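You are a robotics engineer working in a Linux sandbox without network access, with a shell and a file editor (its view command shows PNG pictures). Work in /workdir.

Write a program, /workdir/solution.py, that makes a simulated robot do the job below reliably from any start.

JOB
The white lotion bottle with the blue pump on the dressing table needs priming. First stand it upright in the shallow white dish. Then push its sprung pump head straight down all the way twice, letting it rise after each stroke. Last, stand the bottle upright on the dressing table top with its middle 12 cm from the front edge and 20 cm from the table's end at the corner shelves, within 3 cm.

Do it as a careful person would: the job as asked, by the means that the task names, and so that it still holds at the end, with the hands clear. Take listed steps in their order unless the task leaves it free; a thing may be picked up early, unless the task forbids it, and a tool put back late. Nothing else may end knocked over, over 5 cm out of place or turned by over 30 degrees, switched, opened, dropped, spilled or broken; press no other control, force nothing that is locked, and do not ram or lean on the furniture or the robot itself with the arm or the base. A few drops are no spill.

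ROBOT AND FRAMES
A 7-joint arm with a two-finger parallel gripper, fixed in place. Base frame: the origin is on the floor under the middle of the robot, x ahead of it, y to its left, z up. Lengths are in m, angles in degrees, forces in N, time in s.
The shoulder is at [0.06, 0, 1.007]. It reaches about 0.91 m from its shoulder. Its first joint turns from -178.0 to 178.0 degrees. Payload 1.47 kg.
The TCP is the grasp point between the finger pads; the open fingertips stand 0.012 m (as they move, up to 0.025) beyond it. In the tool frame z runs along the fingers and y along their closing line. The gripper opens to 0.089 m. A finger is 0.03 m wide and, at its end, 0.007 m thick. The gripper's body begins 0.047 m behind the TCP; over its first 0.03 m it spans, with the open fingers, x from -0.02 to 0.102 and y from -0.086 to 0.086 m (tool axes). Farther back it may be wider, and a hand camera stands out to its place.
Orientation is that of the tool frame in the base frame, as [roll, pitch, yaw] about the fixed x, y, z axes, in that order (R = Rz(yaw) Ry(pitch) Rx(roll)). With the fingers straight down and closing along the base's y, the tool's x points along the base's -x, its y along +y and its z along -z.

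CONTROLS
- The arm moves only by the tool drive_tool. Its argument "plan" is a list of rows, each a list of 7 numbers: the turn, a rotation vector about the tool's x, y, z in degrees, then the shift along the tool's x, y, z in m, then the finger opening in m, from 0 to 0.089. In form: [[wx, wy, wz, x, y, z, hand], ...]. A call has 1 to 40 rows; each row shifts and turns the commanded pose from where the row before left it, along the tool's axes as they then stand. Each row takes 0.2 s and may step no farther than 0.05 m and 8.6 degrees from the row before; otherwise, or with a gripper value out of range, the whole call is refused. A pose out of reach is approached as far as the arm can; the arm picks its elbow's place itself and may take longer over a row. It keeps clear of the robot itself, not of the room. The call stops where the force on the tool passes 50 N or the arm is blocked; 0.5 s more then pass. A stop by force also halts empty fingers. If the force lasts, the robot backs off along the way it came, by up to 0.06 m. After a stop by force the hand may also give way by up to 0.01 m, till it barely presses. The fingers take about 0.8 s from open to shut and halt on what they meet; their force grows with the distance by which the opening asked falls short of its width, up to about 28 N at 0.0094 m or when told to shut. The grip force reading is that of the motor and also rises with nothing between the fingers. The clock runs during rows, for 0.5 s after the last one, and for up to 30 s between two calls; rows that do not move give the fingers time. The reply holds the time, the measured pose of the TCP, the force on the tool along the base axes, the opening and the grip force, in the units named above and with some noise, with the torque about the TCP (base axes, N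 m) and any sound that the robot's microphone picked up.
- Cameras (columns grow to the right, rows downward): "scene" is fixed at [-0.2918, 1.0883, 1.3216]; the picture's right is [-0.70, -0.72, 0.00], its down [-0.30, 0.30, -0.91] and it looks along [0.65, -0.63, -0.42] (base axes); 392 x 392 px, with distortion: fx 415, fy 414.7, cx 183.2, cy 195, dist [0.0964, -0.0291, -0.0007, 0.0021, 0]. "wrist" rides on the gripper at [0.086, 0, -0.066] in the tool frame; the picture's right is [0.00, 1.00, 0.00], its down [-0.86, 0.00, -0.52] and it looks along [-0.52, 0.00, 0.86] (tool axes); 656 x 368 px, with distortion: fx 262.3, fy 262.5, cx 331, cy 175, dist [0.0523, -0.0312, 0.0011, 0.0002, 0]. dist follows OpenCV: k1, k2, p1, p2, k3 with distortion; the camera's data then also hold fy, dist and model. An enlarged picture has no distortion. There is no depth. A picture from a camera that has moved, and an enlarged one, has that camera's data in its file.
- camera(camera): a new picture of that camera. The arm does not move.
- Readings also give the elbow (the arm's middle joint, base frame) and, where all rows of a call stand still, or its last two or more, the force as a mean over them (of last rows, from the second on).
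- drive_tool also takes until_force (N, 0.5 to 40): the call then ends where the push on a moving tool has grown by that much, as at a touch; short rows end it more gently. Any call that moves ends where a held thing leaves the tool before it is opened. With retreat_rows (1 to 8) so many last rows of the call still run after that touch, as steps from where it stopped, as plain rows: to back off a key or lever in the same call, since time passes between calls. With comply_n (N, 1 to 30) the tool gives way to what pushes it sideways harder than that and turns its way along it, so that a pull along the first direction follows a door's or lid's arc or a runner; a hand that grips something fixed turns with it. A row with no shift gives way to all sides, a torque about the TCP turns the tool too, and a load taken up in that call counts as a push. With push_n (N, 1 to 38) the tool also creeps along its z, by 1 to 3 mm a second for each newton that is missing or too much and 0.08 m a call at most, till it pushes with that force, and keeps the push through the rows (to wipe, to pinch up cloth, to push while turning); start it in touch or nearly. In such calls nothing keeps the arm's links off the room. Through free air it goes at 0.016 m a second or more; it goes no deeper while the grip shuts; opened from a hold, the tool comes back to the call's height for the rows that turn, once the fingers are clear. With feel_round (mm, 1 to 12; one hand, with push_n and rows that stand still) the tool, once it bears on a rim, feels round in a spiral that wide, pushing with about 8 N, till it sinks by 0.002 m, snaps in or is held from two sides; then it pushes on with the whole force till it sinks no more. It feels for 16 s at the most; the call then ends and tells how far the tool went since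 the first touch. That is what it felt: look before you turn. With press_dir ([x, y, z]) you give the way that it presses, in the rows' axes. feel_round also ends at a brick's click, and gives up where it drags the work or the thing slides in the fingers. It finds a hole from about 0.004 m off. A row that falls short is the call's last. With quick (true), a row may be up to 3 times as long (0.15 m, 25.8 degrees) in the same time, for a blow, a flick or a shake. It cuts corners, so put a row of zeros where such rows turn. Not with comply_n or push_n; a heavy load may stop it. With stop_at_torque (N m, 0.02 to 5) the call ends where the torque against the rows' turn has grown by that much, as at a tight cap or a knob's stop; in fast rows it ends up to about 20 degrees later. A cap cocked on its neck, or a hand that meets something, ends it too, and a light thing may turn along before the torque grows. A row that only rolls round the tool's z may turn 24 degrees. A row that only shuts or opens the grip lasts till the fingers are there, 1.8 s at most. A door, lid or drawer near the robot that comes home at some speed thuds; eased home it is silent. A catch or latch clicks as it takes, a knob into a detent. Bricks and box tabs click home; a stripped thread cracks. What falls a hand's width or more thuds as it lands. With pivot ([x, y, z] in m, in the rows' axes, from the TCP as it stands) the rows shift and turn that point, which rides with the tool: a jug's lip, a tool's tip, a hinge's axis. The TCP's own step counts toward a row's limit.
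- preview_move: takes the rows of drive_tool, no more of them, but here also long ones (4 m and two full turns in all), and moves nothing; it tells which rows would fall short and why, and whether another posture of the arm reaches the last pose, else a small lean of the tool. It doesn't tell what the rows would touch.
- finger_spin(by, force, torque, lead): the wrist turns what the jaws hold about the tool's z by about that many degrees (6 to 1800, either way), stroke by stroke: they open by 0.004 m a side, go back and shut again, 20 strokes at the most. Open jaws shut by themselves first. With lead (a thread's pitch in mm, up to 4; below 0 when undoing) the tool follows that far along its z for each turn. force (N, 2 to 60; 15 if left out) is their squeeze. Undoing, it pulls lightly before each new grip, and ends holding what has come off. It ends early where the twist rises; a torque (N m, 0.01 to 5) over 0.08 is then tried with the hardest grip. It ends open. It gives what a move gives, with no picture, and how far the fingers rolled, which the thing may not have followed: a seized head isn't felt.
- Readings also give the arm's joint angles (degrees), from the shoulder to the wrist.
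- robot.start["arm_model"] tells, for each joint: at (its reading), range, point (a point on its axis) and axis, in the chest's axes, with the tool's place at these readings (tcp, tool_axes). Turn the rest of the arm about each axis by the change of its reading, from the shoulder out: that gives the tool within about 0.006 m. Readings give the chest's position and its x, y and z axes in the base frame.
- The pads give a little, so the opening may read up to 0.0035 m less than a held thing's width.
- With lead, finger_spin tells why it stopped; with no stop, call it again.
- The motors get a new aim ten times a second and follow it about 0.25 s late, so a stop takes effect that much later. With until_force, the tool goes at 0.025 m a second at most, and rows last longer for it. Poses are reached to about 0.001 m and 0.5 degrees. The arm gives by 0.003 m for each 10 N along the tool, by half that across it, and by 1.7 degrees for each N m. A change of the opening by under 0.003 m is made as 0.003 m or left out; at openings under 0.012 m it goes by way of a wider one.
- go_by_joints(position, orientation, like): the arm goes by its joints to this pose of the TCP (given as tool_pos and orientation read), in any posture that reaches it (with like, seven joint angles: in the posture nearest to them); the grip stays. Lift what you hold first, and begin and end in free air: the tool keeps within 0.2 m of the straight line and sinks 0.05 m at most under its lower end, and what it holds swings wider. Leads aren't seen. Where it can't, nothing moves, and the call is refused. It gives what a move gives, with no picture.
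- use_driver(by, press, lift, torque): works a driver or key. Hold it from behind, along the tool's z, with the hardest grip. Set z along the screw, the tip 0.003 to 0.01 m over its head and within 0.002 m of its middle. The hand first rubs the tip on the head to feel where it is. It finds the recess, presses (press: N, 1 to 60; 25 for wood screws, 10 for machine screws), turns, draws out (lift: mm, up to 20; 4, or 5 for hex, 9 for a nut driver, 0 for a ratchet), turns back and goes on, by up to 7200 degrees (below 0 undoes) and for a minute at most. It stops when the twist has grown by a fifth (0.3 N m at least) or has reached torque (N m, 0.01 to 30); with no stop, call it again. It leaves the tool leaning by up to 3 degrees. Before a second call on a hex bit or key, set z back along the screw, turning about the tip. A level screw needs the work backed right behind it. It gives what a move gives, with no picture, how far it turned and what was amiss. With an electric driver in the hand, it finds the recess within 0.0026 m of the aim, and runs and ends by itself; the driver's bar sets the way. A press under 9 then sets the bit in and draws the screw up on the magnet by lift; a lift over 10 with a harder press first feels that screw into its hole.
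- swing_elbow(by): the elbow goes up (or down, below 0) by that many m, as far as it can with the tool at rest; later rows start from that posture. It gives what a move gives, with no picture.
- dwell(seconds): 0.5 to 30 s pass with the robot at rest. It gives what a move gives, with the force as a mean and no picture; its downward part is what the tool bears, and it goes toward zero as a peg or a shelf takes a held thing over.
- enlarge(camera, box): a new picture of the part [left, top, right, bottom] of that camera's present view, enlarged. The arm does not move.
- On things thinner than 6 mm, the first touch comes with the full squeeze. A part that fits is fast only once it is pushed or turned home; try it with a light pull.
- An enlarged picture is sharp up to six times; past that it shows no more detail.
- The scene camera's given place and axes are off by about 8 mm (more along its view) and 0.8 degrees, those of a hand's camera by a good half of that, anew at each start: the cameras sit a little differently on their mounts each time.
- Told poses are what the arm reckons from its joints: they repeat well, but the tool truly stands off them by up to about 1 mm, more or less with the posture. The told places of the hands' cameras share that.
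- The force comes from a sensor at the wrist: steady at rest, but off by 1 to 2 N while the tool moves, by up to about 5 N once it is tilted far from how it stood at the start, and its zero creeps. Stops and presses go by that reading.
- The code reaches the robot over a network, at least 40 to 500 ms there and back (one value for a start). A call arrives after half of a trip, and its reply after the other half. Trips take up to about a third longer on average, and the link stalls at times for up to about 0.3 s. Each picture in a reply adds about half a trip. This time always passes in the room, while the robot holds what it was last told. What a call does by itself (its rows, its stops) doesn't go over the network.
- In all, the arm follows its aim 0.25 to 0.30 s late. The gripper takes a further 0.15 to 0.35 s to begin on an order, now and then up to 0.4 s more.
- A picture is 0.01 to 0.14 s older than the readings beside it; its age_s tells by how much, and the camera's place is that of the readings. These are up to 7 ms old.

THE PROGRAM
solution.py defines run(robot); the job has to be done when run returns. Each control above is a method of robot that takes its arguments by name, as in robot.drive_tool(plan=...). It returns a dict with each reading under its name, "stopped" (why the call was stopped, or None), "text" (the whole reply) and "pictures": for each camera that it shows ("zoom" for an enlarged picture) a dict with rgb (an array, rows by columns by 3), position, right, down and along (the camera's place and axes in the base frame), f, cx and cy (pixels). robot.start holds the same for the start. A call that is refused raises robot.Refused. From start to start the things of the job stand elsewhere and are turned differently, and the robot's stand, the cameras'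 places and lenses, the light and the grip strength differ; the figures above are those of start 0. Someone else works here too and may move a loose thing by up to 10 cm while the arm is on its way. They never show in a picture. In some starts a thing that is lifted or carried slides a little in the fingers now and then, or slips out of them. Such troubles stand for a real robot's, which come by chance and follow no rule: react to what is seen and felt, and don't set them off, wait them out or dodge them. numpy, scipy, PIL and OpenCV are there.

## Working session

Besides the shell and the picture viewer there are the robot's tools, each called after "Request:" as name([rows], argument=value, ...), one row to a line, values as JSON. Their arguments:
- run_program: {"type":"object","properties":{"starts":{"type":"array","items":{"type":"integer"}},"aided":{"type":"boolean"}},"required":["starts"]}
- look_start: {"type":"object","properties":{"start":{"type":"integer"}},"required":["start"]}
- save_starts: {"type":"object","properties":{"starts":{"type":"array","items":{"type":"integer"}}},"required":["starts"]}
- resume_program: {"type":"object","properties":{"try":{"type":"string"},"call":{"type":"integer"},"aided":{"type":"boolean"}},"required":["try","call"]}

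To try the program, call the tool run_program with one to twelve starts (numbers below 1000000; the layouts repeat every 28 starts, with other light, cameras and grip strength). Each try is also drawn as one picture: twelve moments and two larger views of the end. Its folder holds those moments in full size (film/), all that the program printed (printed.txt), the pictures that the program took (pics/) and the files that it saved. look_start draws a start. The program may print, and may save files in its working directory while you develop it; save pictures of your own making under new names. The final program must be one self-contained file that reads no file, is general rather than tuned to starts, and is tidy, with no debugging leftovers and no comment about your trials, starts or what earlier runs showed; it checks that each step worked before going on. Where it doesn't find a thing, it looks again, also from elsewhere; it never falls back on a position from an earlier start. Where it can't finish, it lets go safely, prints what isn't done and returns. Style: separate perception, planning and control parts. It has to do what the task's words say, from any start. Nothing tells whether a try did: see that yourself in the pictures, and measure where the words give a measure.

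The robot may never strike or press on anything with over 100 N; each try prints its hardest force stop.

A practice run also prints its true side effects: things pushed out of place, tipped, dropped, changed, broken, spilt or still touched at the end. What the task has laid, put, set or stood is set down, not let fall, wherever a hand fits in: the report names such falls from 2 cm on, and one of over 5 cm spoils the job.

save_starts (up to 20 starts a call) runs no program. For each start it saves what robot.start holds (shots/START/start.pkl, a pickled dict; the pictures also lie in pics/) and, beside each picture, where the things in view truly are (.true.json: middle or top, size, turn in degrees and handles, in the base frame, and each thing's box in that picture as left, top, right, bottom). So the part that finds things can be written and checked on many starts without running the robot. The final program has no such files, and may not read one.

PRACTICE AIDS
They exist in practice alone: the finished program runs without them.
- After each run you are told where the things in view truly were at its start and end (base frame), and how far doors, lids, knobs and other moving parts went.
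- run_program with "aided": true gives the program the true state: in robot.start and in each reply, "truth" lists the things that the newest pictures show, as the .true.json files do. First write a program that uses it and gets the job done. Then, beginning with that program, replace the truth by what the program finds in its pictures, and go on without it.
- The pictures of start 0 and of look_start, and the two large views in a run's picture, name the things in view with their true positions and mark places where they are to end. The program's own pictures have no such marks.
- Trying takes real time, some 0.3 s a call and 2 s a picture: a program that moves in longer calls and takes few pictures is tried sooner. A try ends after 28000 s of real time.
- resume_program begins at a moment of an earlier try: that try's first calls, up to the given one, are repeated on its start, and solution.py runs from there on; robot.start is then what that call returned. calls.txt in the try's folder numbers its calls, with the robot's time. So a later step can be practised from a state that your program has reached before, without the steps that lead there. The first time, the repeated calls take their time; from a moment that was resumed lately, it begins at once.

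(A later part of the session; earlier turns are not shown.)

View /workdir/runs/010_start1/film.png

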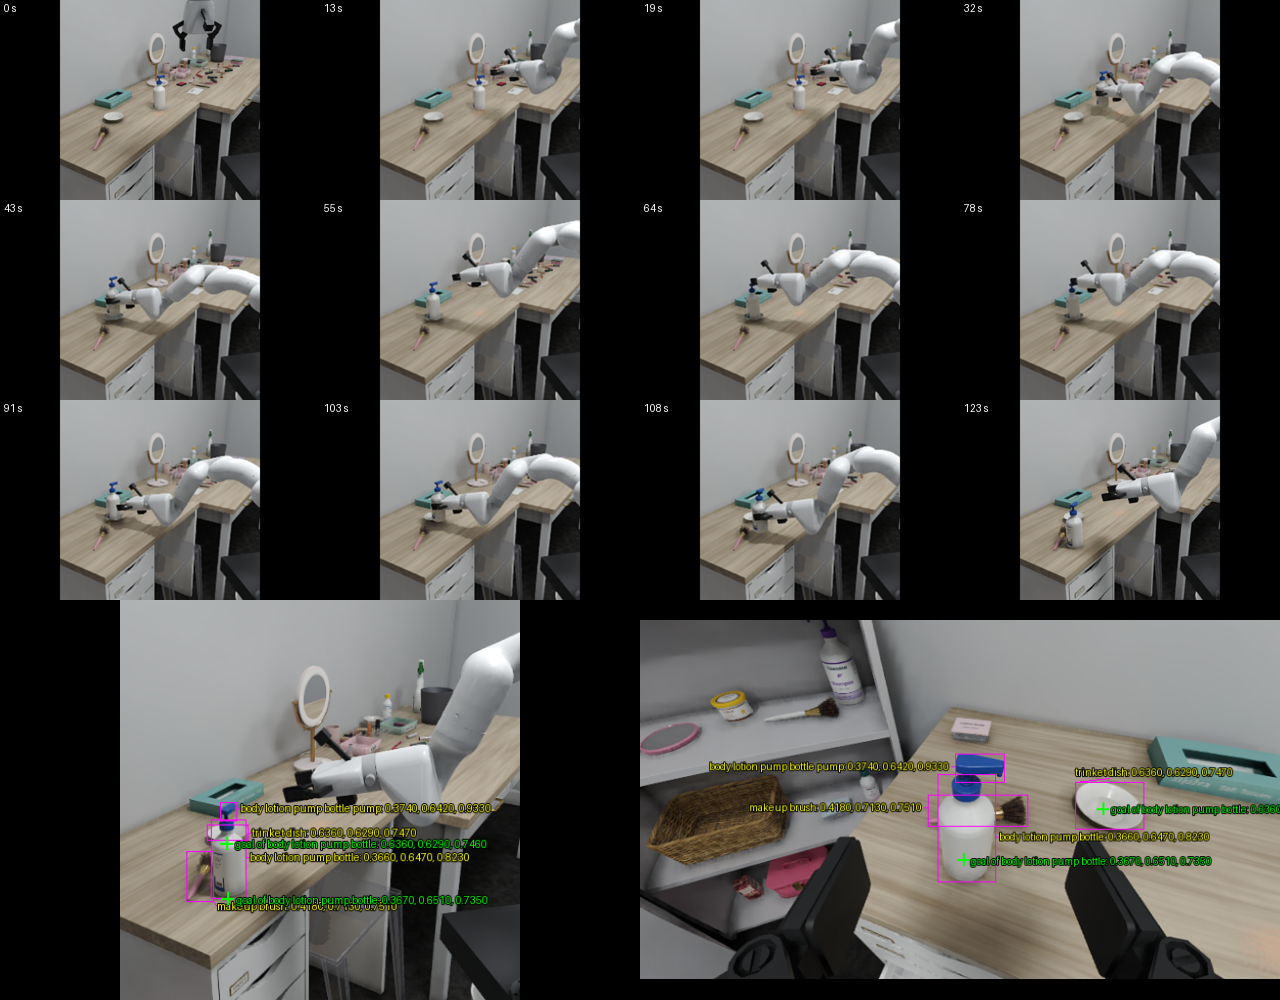

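```bash
cd /workdir && ls runs | tr '\n' ' '; ls runs/010_start1; for d in runs/00[2-8]*; do echo == $d; ls $d | tr '\n' ' '; echo; head -c 1500 $d/printed.txt; done | cut -c1-220 | head -150
```

```text
002_start1 004_start12 005_start12 006_start0 006_start1 006_start12 006_start16 007_start1 008_start1 009_start1 009_start10 009_start2 009_start3 009_start4 009_start5 009_start6 009_start7 009_start8 009_start9 010_start1 010_start2 010_start3 calls.txt
film
film.png
log.txt
pics
printed.txt
solution.py
== runs/002_start1
pics 
== runs/004_start12
calls.txt film film.png log.pkl pics printed.txt solution.py 
[{'name': 'body lotion pump bottle', 'centre': [0.771, 0.341, 0.823], 'size': [0.072, 0.072, 0.177], 'yaw': 73.0, 'tilt': 0, 'foot_top_z': [0.735, 0.912]}, {'name': 'trinket dish', 'centre': [0.643, 0.49, 0.747], 'size':
## cam taken ['scene']
## zoom 3.95 times; it has an f, cx and cy of its own ['zoom']
## cam taken ['scene']
## zoom 5.96 times; it has an f, cx and cy of its own ['zoom']
cam az 74.88855429676299
## gbj t: 7.6 | tool_pos: [0.4199, 0.2998, 1.0605] | orientation: [-180.0, 0.0, -15.3] | contact_force: [0.2, 0.1, 0.2] | moment: [-0.01, 0.02, -0.01] | grip_width: 0.0887 | grip_force: 0.1 | joint angles: [45.5, -2.2, -
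## cam taken ['scene']
## zoom 2.81 times; it has an f, cx and cy of its own ['zoom']
want [0.42 0.3  1.06] [180.    0.   74.9]
## move t: 12.5 | tool_pos: [0.4197, 0.2999, 1.0603] | orientation: [179.9, 0.0, 75.3] | contact_force: [-0.2, -0.2, 0.0] | moment: [0.03, -0.03, 0.0] | grip_width: 0.0887 | grip_force: 0.1== runs/005_start12
calls.txt film film.png log.pkl pics printed.txt solution.py 
1 gbj t 3.6 [0.3615, 0.3035, 1.095] [179.8, -65.1, 45.3] F [-0.3, -2.3, 0.1] M [0.14, -0.01, 0.18] w 0.0887 0.1 q [46.4, -41.0, 2.9, 165.7, 13.9, -9.9, -10.5] None []
2 cam wrist [('bottle', [0.771, 0.341, 0.823], 0, None), ('t dish', [0.643, 0.49, 0.747], 0, None), ('e pump', [0.768, 0.332, 0.933], None, -0.0)]
3 go[0.5358 0.3999 0.935 ] t 6.6 [0.5364, 0.4004, 0.9345] [179.7, -75.1, 40.4] F [-0.7, -2.2, 0.1] M [0.07, -0.02, 0.17] w 0.0887 0.1 q [48.8, 31.1, -10.3, 133.2, -1.6, -59.1, 5.8] None []
4 cam wrist [('bottle', [0.771, 0.341, 0.823], 0, None), ('t dish', [0.643, 0.49, 0.747], 0, None), ('e pump', [0.768, 0.332, 0.933], None, -0.0), (' brush', [0.484, 0.647, 0.751], 0, None)]
5 go[0.6358 0.2761 0.955 ] t 9.2 [0.6355, 0.2767, 0.9545] [-180.0, -75.1, 25.7] F [-0.4, -1.9, 0.4] M [0.06, 0.03, 0.22] w 0.0887 0.0 q [38.4, 29.8, -15.1, 130.5, -2.9, -54.7, 8.8] None []
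6 cam wrist [('bottle', [0.771, 0.341, 0.823], 0, None), ('t dish', [0.643, 0.49, 0.747], 0, None), ('e pump', [0.768, 0.332, 0.933], None, -0.0), (' brush', [0.484, 0.647, 0.751], 0, None)]
7 go[0.6989 0.3064 0.835 ] t 11.6 [0.6992, 0.3064, 0.8356] [179.8, -75.3, 25.7] F [-0.9, -2.2, 0.3] M [0.07, 0.01, 0.22] w 0.0887 0.1 q [35.9, 57.0, -13.7, 106.2, -0.4, -57.4, 12.0] None []
8 cam wrist [('bottle', [0.771, 0.341, 0.823], 0, None), ('t dish', [0.643, 0.49, 0.747], 0, None), ('e pump', [0.768, 0.332, 0.933], None, -0.0), ('ue box', [0.912, 0.601, 0.755], 0, None), (' brush', [0.484, 0.647, 0.7
calls.txt film film.png log.pkl pics printed.txt solution.py 
1 gbj t 3.4 [0.3048, 0.3218, 1.1144] [-179.9, -70.1, 52.5] F [0.2, 0.1, -0.2] M [0.01, -0.01, 0.01] w 0.0887 0.0 q [53.9, -48.7, 2.7, 170.1, 11.7, -11.5, -8.4] None []
2 cam wrist [('bottle', [0.639, 0.428, 0.823], 0, None), ('t dish', [0.397, 0.561, 0.747], 0, None), ('e pump', [0.642, 0.419, 0.933], None, -0.0)]
3 go[0.2441 0.4631 1.035 ] t 6.0 [0.2444, 0.4627, 1.0355] [-179.5, -75.0, 67.9] F [-0.2, -0.1, -0.1] M [0.01, 0.0, 0.0] w 0.0887 0.1 q [66.5, -5.3, 1.5, 160.3, -0.5, -50.0, 0.5] None []
4 cam wrist [('bottle', [0.639, 0.428, 0.823], 0, None), ('t dish', [0.397, 0.561, 0.747], 0, None), ('e pump', [0.642, 0.419, 0.933], None, -0.0), (' brush', [0.36, 0.771, 0.751], 0, None)]
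5 go[0.3095 0.4153 0.985 ] t 8.3 [0.309, 0.4153, 0.9849] [-179.5, -74.8, 58.4] F [-0.1, -0.2, -0.1] M [0.03, -0.02, 0.0] w 0.0887 0.1 q [61.4, 5.0, -2.2, 162.8, 0.2, -62.6, 0.3] None []
6 cam wrist [('bottle', [0.639, 0.428, 0.823], 0, None), ('t dish', [0.397, 0.561, 0.747], 0, None), ('e pump', [0.642, 0.419, 0.933], None, -0.0), (' brush', [0.36, 0.771, 0.751], 0, None)]
7 go[0.5184 0.3388 0.985 ] t 10.5 [0.5181, 0.3391, 0.9848] [-179.4, -75.0, 36.0] F [0.2, 0.1, -0.1] M [0.0, -0.01, 0.0] w 0.0887 0.1 q [46.7, 15.8, -11.4, 145.8, -2.0, -56.4, 4.0] None []
8 cam wrist [('bottle', [0.639, 0.428, 0.823], 0, None), ('t dish', [0.397, 0.561, 0.747], 0, None), ('e pump', [0.642, 0.419, 0.933], None, -0.0)]
9 go[0.5666 0.3745 0.835 ] t 12.4 [0.5669, 0.3745, 0.8347] [-179.3, -75.0, 35.9] F [0.4, -0.4,== runs/006_start1
calls.txt film film.png log.pkl pics printed.txt solution.py 
1 gbj t 3.0 [0.3225, 0.3016, 1.1146] [-179.8, -70.1, 48.9] F [0.4, -0.8, 0.3] M [0.02, 0.03, 0.12] w 0.0888 0.2 q [50.9, -50.4, 2.5, 170.6, 13.5, -10.5, -10.2] None []
2 cam wrist [('bottle', [0.737, 0.347, 0.823], 0, None), ('t dish', [0.635, 0.629, 0.747], 0, None), ('e pump', [0.741, 0.338, 0.933], None, -0.0)]
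3 go[0.2652 0.4341 1.035 ] t 4.7 [0.2643, 0.4339, 1.0347] [179.5, -75.2, 65.2] F [0.1, -1.3, 0.3] M [0.01, -0.01, 0.09] w 0.0888 0.0 q [64.9, -8.3, 0.0, 163.9, 0.1, -50.8, -0.2] None []
4 cam wrist [('bottle', [0.737, 0.347, 0.823], 0, None), ('t dish', [0.635, 0.629, 0.747], 0, None), ('e pump', [0.741, 0.338, 0.933], None, -0.0), (' brush', [0.418, 0.713, 0.751], 0, None)]
5 go[0.5203 0.5035 0.985 ] t 7.6 [0.5195, 0.5036, 0.9853] [179.8, -74.9, 47.9] F [0.3, -0.9, 0.6] M [-0.02, 0.04, 0.12] w 0.0888 0.0 q [55.0, 29.5, -9.4, 121.5, -2.9, -45.7, 6.2] None []
6 cam wrist [('bottle', [0.737, 0.347, 0.823], 0, None), ('t dish', [0.635, 0.629, 0.747], 0, None), ('e pump', [0.741, 0.338, 0.933], None, -0.0), (' brush', [0.418, 0.713, 0.751], 0, None)]
7 go[0.6035 0.2786 0.985 ] t 9.5 [0.6031, 0.2789, 0.9856] [-179.8, -74.9, 27.3] F [0.4, -0.4, 1.1] M [-0.06, 0.13, 0.06] w 0.0888 0.1 q [41.5, 21.0, -16.6, 137.4, -3.8, -52.8, 7.6] None []
8 cam wrist [('bottle', [0.737, 0.347, 0.823], 0, None), ('t dish', [0.635, 0.629, 0.747], 0, None), ('e pump', [0.741, 0.338, 0.933], None, -0.0)]
9 go[0.6569 0.3059 0.835 ] t 11.2 [0.6562, 0.3068, 0.8353] [179.9, -75.0, 27.4] F [0.8, -0== runs/006_start12
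calls.txt film film.png log.pkl pics printed.txt solution.py 
1 gbj t 3.6 [0.3225, 0.3016, 1.1147] [179.9, -70.0, 49.2] F [-0.3, -2.2, 0.3] M [0.08, 0.01, 0.16] w 0.0887 0.1 q [50.8, -50.3, 3.1, 170.5, 15.0, -10.4, -11.3] None []
2 cam wrist [('bottle', [0.771, 0.341, 0.823], 0, None), ('t dish', [0.643, 0.49, 0.747], 0, None), ('e pump', [0.768, 0.332, 0.933], None, -0.0)]
3 go[0.2652 0.4341 1.035 ] t 6.3 [0.2644, 0.4343, 1.0343] [179.2, -75.1, 65.4] F [-0.6, -2.4, 0.1] M [0.08, -0.01, 0.07] w 0.0887 0.1 q [64.9, -8.2, 0.2, 163.9, 0.6, -50.7, -0.4] None []
4 cam wrist [('bottle', [0.771, 0.341, 0.823], 0, None), ('t dish', [0.643, 0.49, 0.747], 0, None), ('e pump', [0.768, 0.332, 0.933], None, -0.0), (' brush', [0.484, 0.647, 0.751], 0, None)]
5 go[0.5129 0.3806 0.985 ] t 9.4 [0.5132, 0.3807, 0.9849] [178.7, -74.9, 41.5] F [-0.3, -2.3, 0.3] M [0.07, 0.02, 0.22] w 0.0887 0.0 q [49.3, 18.4, -10.5, 141.3, -2.0, -54.4, 3.8] None []
6 cam wrist [('bottle', [0.771, 0.341, 0.823], 0, None), ('t dish', [0.643, 0.49, 0.747], 0, None), ('e pump', [0.768, 0.332, 0.933], None, -0.0), (' brush', [0.484, 0.647, 0.751], 0, None)]
7 go[0.6358 0.2761 0.985 ] t 12.0 [0.6367, 0.2761, 0.9848] [-179.7, -74.9, 25.4] F [-0.9, -1.5, 0.4] M [0.05, 0.01, 0.16] w 0.0887 0.1 q [40.6, 24.9, -18.0, 131.1, -4.5, -50.2, 9.8] None []
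8 cam wrist [('bottle', [0.771, 0.341, 0.823], 0, None), ('t dish', [0.643, 0.49, 0.747], 0, None), ('e pump', [0.768, 0.332, 0.933], None, -0.0), (' brush', [0.484, 0.647, 0.751], 0, None)]
9 go[0.6899 0.3021 0.835 ] t 14.8 [0.6905, 0.30== runs/006_start16
calls.txt film film.png log.pkl pics printed.txt solution.py 
1 gbj t 3.5 [0.4904, -0.0217, 1.1151] [-179.3, -69.9, -3.6] F [0.1, 0.7, 0.2] M [0.0, 0.03, 0.01] w 0.0887 0.1 q [-1.4, -40.7, 0.4, 166.0, 5.8, -15.3, -4.5] None []
2 cam wrist [('bottle', [0.821, -0.193, 0.823], 0, None), ('t dish', [0.726, -0.018, 0.747], 0, None), ('e pump', [0.818, -0.184, 0.933], None, -0.0)]
3 go[0.5352 0.1004 1.035 ] t 5.7 [0.5348, 0.1008, 1.0348] [179.6, -75.1, 12.1] F [0.3, 0.5, -0.2] M [0.01, -0.02, 0.06] w 0.0887 0.1 q [5.6, -7.3, 6.5, 162.8, 0.1, -50.6, 0.7] None []
4 cam wrist [('bottle', [0.821, -0.193, 0.823], 0, None), ('t dish', [0.726, -0.018, 0.747], 0, None), ('e pump', [0.818, -0.184, 0.933], None, -0.0), (' brush', [0.85, 0.198, 0.751], 0, None)]
5 go[ 0.5561 -0.0134  0.985 ] t 7.8 [0.5563, -0.0134, 0.9859] [179.7, -74.9, -1.2] F [0.0, 0.8, 0.2] M [0.0, 0.03, 0.0] w 0.0887 0.0 q [-1.2, 6.4, -0.4, 160.4, -0.1, -61.7, 0.0] None []
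6 cam wrist [('bottle', [0.821, -0.193, 0.823], 0, None), ('t dish', [0.726, -0.018, 0.747], 0, None), ('e pump', [0.818, -0.184, 0.933], None, -0.0), (' brush', [0.85, 0.198, 0.751], 0, None)]
7 go[ 0.6756 -0.1561  0.985 ] t 10.8 [0.6759, -0.1548, 0.9854] [179.7, -74.9, -13.8] F [-0.1, 0.9, 0.4] M [0.03, 0.05, -0.01] w 0.0887 0.2 q [-8.8, 23.4, -6.3, 132.1, -1.5, -50.4, 3.1] None []
8 cam wrist [('bottle', [0.821, -0.193, 0.823], 0, None), ('t dish', [0.726, -0.018, 0.747], 0, None), ('e pump', [0.818, -0.184, 0.933], None, -0.0), (' brush', [0.85, 0.198, 0.751], 0, None)]
9 go[ 0.7338 -0.1709  0.835 ] t 13.9 [0== runs/007_start1
calls.txt film film.png log.pkl pics printed.txt solution.py 
1 go[0.622  0.6136 0.9709] t 35.7 [0.6224, 0.6147, 0.9716] [-179.3, -75.3, 47.1] F [0.4, -0.7, 0.5] M [-0.01, 0.04, 0.12] w 0.0 22.6 q [49.6, 54.8, -4.9, 77.5, -4.4, -27.6, 7.7] None []
2 push 10 t 37.9 [0.6225, 0.6148, 0.9643] [-179.3, -76.3, 47.1] F [-0.6, -2.2, 8.9] M [0.05, -0.03, 0.12] w 0.0 22.0 q [49.7, 56.3, -5.1, 76.8, -3.9, -29.4, 7.5] None ['mean force: [-0.35, -1.65, 6.07]']
3 cam wrist [('bottle', [0.636, 0.63, 0.832], 0, None), ('t dish', [0.635, 0.629, 0.747], 0, None), ('e pump', [0.642, 0.623, 0.938], None, 0.0034)]
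4 push 20 t 40.2 [0.6231, 0.6153, 0.9593] [179.8, -77.5, 48.1] F [-1.2, -3.0, 18.3] M [0.2, -0.16, 0.12] w 0.0 22.3 q [49.7, 57.9, -5.3, 75.8, -3.6, -31.3, 7.2] None ['mean force: [-1.02, -2.69, 15.22]']
5 cam wrist [('bottle', [0.636, 0.631, 0.832], 1, None), ('t dish', [0.635, 0.629, 0.747], 0, None), ('e pump', [0.643, 0.624, 0.934], None, 0.0076)]
6 push 30 t 43.0 [0.6233, 0.6164, 0.9628] [179.5, -80.0, 48.4] F [-0.5, -2.1, 9.2] M [0.06, -0.07, 0.1] w 0.0 21.8 q [49.9, 59.2, -5.4, 74.7, -2.8, -33.9, 6.6] stopped in row 8: the arm was blocked; the commanded pose is
7 cam wrist [('bottle', [0.637, 0.631, 0.832], 1, None), ('t dish', [0.635, 0.629, 0.747], 0, None), ('e pump', [0.644, 0.625, 0.938], None, 0.0036)]
8 push 38 t 45.8 [0.6266, 0.6203, 0.9622] [178.3, -84.4, 49.7] F [-0.6, -1.== runs/008_start1
calls.txt film film.png log.pkl pics printed.txt solution.py 
A: down, hold, up in one call
1 A t 39.9 [0.6219, 0.6142, 0.9781] [-179.2, -75.2, 47.0] F [0.3, -0.7, 0.6] M [-0.04, 0.05, 0.1] w 0.0 23.0 q [49.3, 53.8, -4.3, 78.0, -4.2, -27.0, 7.1] None []
2 cam wrist [('bottle', [0.636, 0.63, 0.831], 0, None), ('t dish', [0.635, 0.629, 0.747], 0, None), ('e pump', [0.642, 0.623, 0.941], None, -0.0)]
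B: until_force
3 B0 t 40.8 [0.622, 0.6143, 0.9698] [-179.4, -75.3, 47.1] F [0.2, -0.9, 0.7] M [-0.04, 0.06, 0.12] w 0.0 22.6 q [49.4, 54.9, -4.5, 77.6, -4.0, -27.9, 7.0] None []
4 B t 45.8 [0.621, 0.614, 0.962] [-178.4, -81.4, 46.3] F [-0.5, -2.2, 9.7] M [0.07, -0.07, 0.09] w 0.0 22.2 q [51.0, 59.8, -7.4, 75.3, -2.6, -36.4, 8.5] stopped in row 22: the force on the tool changed by as much as was 
5 cam wrist [('bottle', [0.636, 0.631, 0.832], 0, None), ('t dish', [0.635, 0.629, 0.747], 0, None), ('e pump', [0.643, 0.624, 0.938], None, 0.0037)]
6 up30 t 47.5 [0.6197, 0.6115, 0.9819] [-178.6, -80.3, 46.4] F [0.2, -0.9, 0.9] M [-0.06, 0.07, 0.12] w 0.0 22.8 q [50.8, 55.9, -7.0, 77.8, -3.5, -34.0, 8.7] None ['mean force: [0.39, -0.63, 0.73]']
7 cam wrist [('bottle', [0.636, 0.63, 0.831], 0, None), ('t dish', [0.635, 0.629, 0.747], 0, None), ('e pump', [0.642, 0.623, 0.941], None, -0.0)]
8 go[0.622  0.6136 0.9789] t 4head: cannot open 'runs/002_start1/printed.txt' for reading: No such file or directory
```

```bash
cd /workdir && cat runs/007_start1/printed.txt | cut -c1-420; echo; cat runs/008_start1/printed.txt | cut -c1-520; echo; sed -n '/^def run/,$p' runs/008_start1/solution.py
```

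```text
1 go[0.622  0.6136 0.9709] t 35.7 [0.6224, 0.6147, 0.9716] [-179.3, -75.3, 47.1] F [0.4, -0.7, 0.5] M [-0.01, 0.04, 0.12] w 0.0 22.6 q [49.6, 54.8, -4.9, 77.5, -4.4, -27.6, 7.7] None []
2 push 10 t 37.9 [0.6225, 0.6148, 0.9643] [-179.3, -76.3, 47.1] F [-0.6, -2.2, 8.9] M [0.05, -0.03, 0.12] w 0.0 22.0 q [49.7, 56.3, -5.1, 76.8, -3.9, -29.4, 7.5] None ['mean force: [-0.35, -1.65, 6.07]']
3 cam wrist [('bottle', [0.636, 0.63, 0.832], 0, None), ('t dish', [0.635, 0.629, 0.747], 0, None), ('e pump', [0.642, 0.623, 0.938], None, 0.0034)]
4 push 20 t 40.2 [0.6231, 0.6153, 0.9593] [179.8, -77.5, 48.1] F [-1.2, -3.0, 18.3] M [0.2, -0.16, 0.12] w 0.0 22.3 q [49.7, 57.9, -5.3, 75.8, -3.6, -31.3, 7.2] None ['mean force: [-1.02, -2.69, 15.22]']
5 cam wrist [('bottle', [0.636, 0.631, 0.832], 1, None), ('t dish', [0.635, 0.629, 0.747], 0, None), ('e pump', [0.643, 0.624, 0.934], None, 0.0076)]
6 push 30 t 43.0 [0.6233, 0.6164, 0.9628] [179.5, -80.0, 48.4] F [-0.5, -2.1, 9.2] M [0.06, -0.07, 0.1] w 0.0 21.8 q [49.9, 59.2, -5.4, 74.7, -2.8, -33.9, 6.6] stopped in row 8: the arm was blocked; the commanded pose is now the measured one ['mean force: [-1.6, -3.87, 25.3]', 'stops so far: 1', 'stopped in row 8: the arm was blocked; the commanded pose is now the measured one']
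7 cam wrist [('bottle', [0.637, 0.631, 0.832], 1, None), ('t dish', [0.635, 0.629, 0.747], 0, None), ('e pump', [0.644, 0.625, 0.938], None, 0.0036)]
8 push 38 t 45.8 [0.6266, 0.6203, 0.9622] [178.3, -84.4, 49.7] F [-0.6, -1.9, 9.5] M [0.03, -0.05, 0.09] w 0.0 22.7 q [49.8, 63.7, -5.3, 70.0, -1.7, -38.0, 5.9] stopped in row 8: the arm was blocked; the commanded pose is now the measured one ['mean force: [-1.17, -3.24, 22.96]', 'stops so far: 2', 'stopped in row 8: the arm was blocked; the commanded pose is now the measured one']
9 cam wrist [('bottle', [0.639, 0.634, 0.833], 3, None), ('t dish', [0.636, 0.63, 0.748], 1, None), ('e pump', [0.648, 0.63, 0.939], None, 0.0035)]
10  t 46.9 [0.627, 0.6201, 0.9621] [178.4, -84.4, 49.6] F [-0.5, -1.9, 9.4] M [0.04, -0.05, 0.11] w 0.0 21.8 q [49.7, 63.7, -5.3, 69.9, -1.8, -37.9, 5.9] None ['mean force: [-0.51, -1.82, 9.44]', 'stops so far: 2']
11 up 20 t 47.9 [0.6252, 0.6178, 0.9711] [179.0, -83.2, 48.9] F [0.2, -0.8, 0.8] M [-0.07, 0.05, 0.09] w 0.0 22.7 q [49.7, 60.9, -5.1, 72.6, -2.2, -36.7, 6.0] None ['stops so far: 2']
12 cam wrist [('bottle', [0.636, 0.63, 0.831], 0, None), ('t dish', [0.636, 0.629, 0.747], 0, None), ('e pump', [0.642, 0.623, 0.941], None, -0.0)]
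13 up 20 t 49.1 [0.623, 0.616, 0.9908] [179.1, -83.2, 48.9] F [0.2, -0.8, 0.9] M [-0.07, 0.07, 0.1] w 0.0 22.2 q [49.7, 57.8, -5.0, 74.8, -2.4, -35.8, 5.9] None ['stops so far: 2']
14 cam wrist [('bottle', [0.636, 0.63, 0.831], 0, None), ('t dish', [0.636, 0.629, 0.747], 0, None), ('e pump', [0.642, 0.623, 0.941], None, -0.0)]
15 up 20 t 50.2 [0.6212, 0.6137, 1.0109] [179.1, -83.2, 48.9] F [0.1, -0.7, 0.8] M [-0.07, 0.06, 0.09] w 0.0 22.5 q [49.7, 54.8, -4.9, 76.7, -2.7, -34.7, 6.0] None ['stops so far: 2']
16 cam wrist [('bottle', [0.636, 0.63, 0.831], 0, None), ('t dish', [0.636, 0.629, 0.747], 0, None), ('e pump', [0.642, 0.623, 0.941], None, -0.0)]

A: down, hold, up in one call
1 A t 39.9 [0.6219, 0.6142, 0.9781] [-179.2, -75.2, 47.0] F [0.3, -0.7, 0.6] M [-0.04, 0.05, 0.1] w 0.0 23.0 q [49.3, 53.8, -4.3, 78.0, -4.2, -27.0, 7.1] None []
2 cam wrist [('bottle', [0.636, 0.63, 0.831], 0, None), ('t dish', [0.635, 0.629, 0.747], 0, None), ('e pump', [0.642, 0.623, 0.941], None, -0.0)]
B: until_force
3 B0 t 40.8 [0.622, 0.6143, 0.9698] [-179.4, -75.3, 47.1] F [0.2, -0.9, 0.7] M [-0.04, 0.06, 0.12] w 0.0 22.6 q [49.4, 54.9, -4.5, 77.6, -4.0, -27.9, 7.0] None []
4 B t 45.8 [0.621, 0.614, 0.962] [-178.4, -81.4, 46.3] F [-0.5, -2.2, 9.7] M [0.07, -0.07, 0.09] w 0.0 22.2 q [51.0, 59.8, -7.4, 75.3, -2.6, -36.4, 8.5] stopped in row 22: the force on the tool changed by as much as was asked; the commanded pose now lies on the row's line, as far along as the tool got ["stopped in row 22: the force on the tool changed by as much as was asked; the commanded pose now lies on the row's line, as far along as the tool got"]
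5 cam wrist [('bottle', [0.636, 0.631, 0.832], 0, None), ('t dish', [0.635, 0.629, 0.747], 0, None), ('e pump', [0.643, 0.624, 0.938], None, 0.0037)]
6 up30 t 47.5 [0.6197, 0.6115, 0.9819] [-178.6, -80.3, 46.4] F [0.2, -0.9, 0.9] M [-0.06, 0.07, 0.12] w 0.0 22.8 q [50.8, 55.9, -7.0, 77.8, -3.5, -34.0, 8.7] None ['mean force: [0.39, -0.63, 0.73]']
7 cam wrist [('bottle', [0.636, 0.63, 0.831], 0, None), ('t dish', [0.635, 0.629, 0.747], 0, None), ('e pump', [0.642, 0.623, 0.941], None, -0.0)]
8 go[0.622  0.6136 0.9789] t 48.8 [0.6219, 0.6133, 0.979] [-179.1, -75.2, 46.9] F [0.2, -0.6, 0.5] M [-0.02, 0.03, 0.09] w 0.0 22.2 q [49.9, 53.6, -5.8, 78.2, -5.5, -27.1, 9.3] None ['mean force: [0.28, -0.67, 0.33]']
C: until_force, retreat
9 C0 t 49.6 [0.6219, 0.6137, 0.9693] [-179.2, -75.3, 47.0] F [0.2, -0.4, 0.9] M [-0.08, 0.08, 0.06] w 0.0 22.8 q [50.0, 54.8, -5.9, 77.8, -5.2, -28.0, 9.1] None []
10 C t 55.9 [0.6215, 0.6132, 0.981] [-178.9, -80.3, 46.8] F [0.1, -0.7, 0.7] M [-0.06, 0.05, 0.09] w 0.0 23.1 q [50.3, 56.4, -6.1, 77.0, -3.3, -33.6, 7.8] None ['a touch in row 22; it went on from row 26']
11 cam wrist [('bottle', [0.636, 0.63, 0.831], 0, None), ('t dish', [0.635, 0.629, 0.747], 0, None), ('e pump', [0.642, 0.623, 0.941], None, -0.0)]

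def run(robot):
    a=B(robot); a.sync(); a.hand=0.0
    p0,R0=a.p,a.R
    e=np.array([R0[0,2],R0[1,2],0]);e/=np.linalg.norm(e)
    dn=R0.T@np.array([0,0,-1.]); d=R0.T@(np.array([0,0,-1.])-0.075*e)
    row=lambda v:[0,0,0,*[float(x) for x in v],0.0]
    print('A: down, hold, up in one call')
    a.take(robot.drive_tool(plan=[row(dn*0.01)]+[row(d*0.005)]*11+[row(0*d)]*4+[row(-d*0.011)]*5+[row(-dn*0.01)]),'A');a.cam()
    print('B: until_force')
    a.take(robot.drive_tool(plan=[row(dn*0.01)]),'B0')
    a.take(robot.drive_tool(plan=[row(d*0.003)]*25,until_force=36),'B');a.cam()
    a.take(robot.drive_tool(plan=[row(-dn*0.01)]*3+[row(0*d)]*2),'up30');a.cam()
    a.sync(); a.go((p0,R0),still=2)
    print('C: until_force, retreat')
    a.take(robot.drive_tool(plan=[row(dn*0.01)]),'C0')
    a.take(robot.drive_tool(plan=[row(d*0.003)]*25+[row(-dn*0.01)]*3,until_force=36,retreat_rows=3),'C');a.cam()
    a.save()
```

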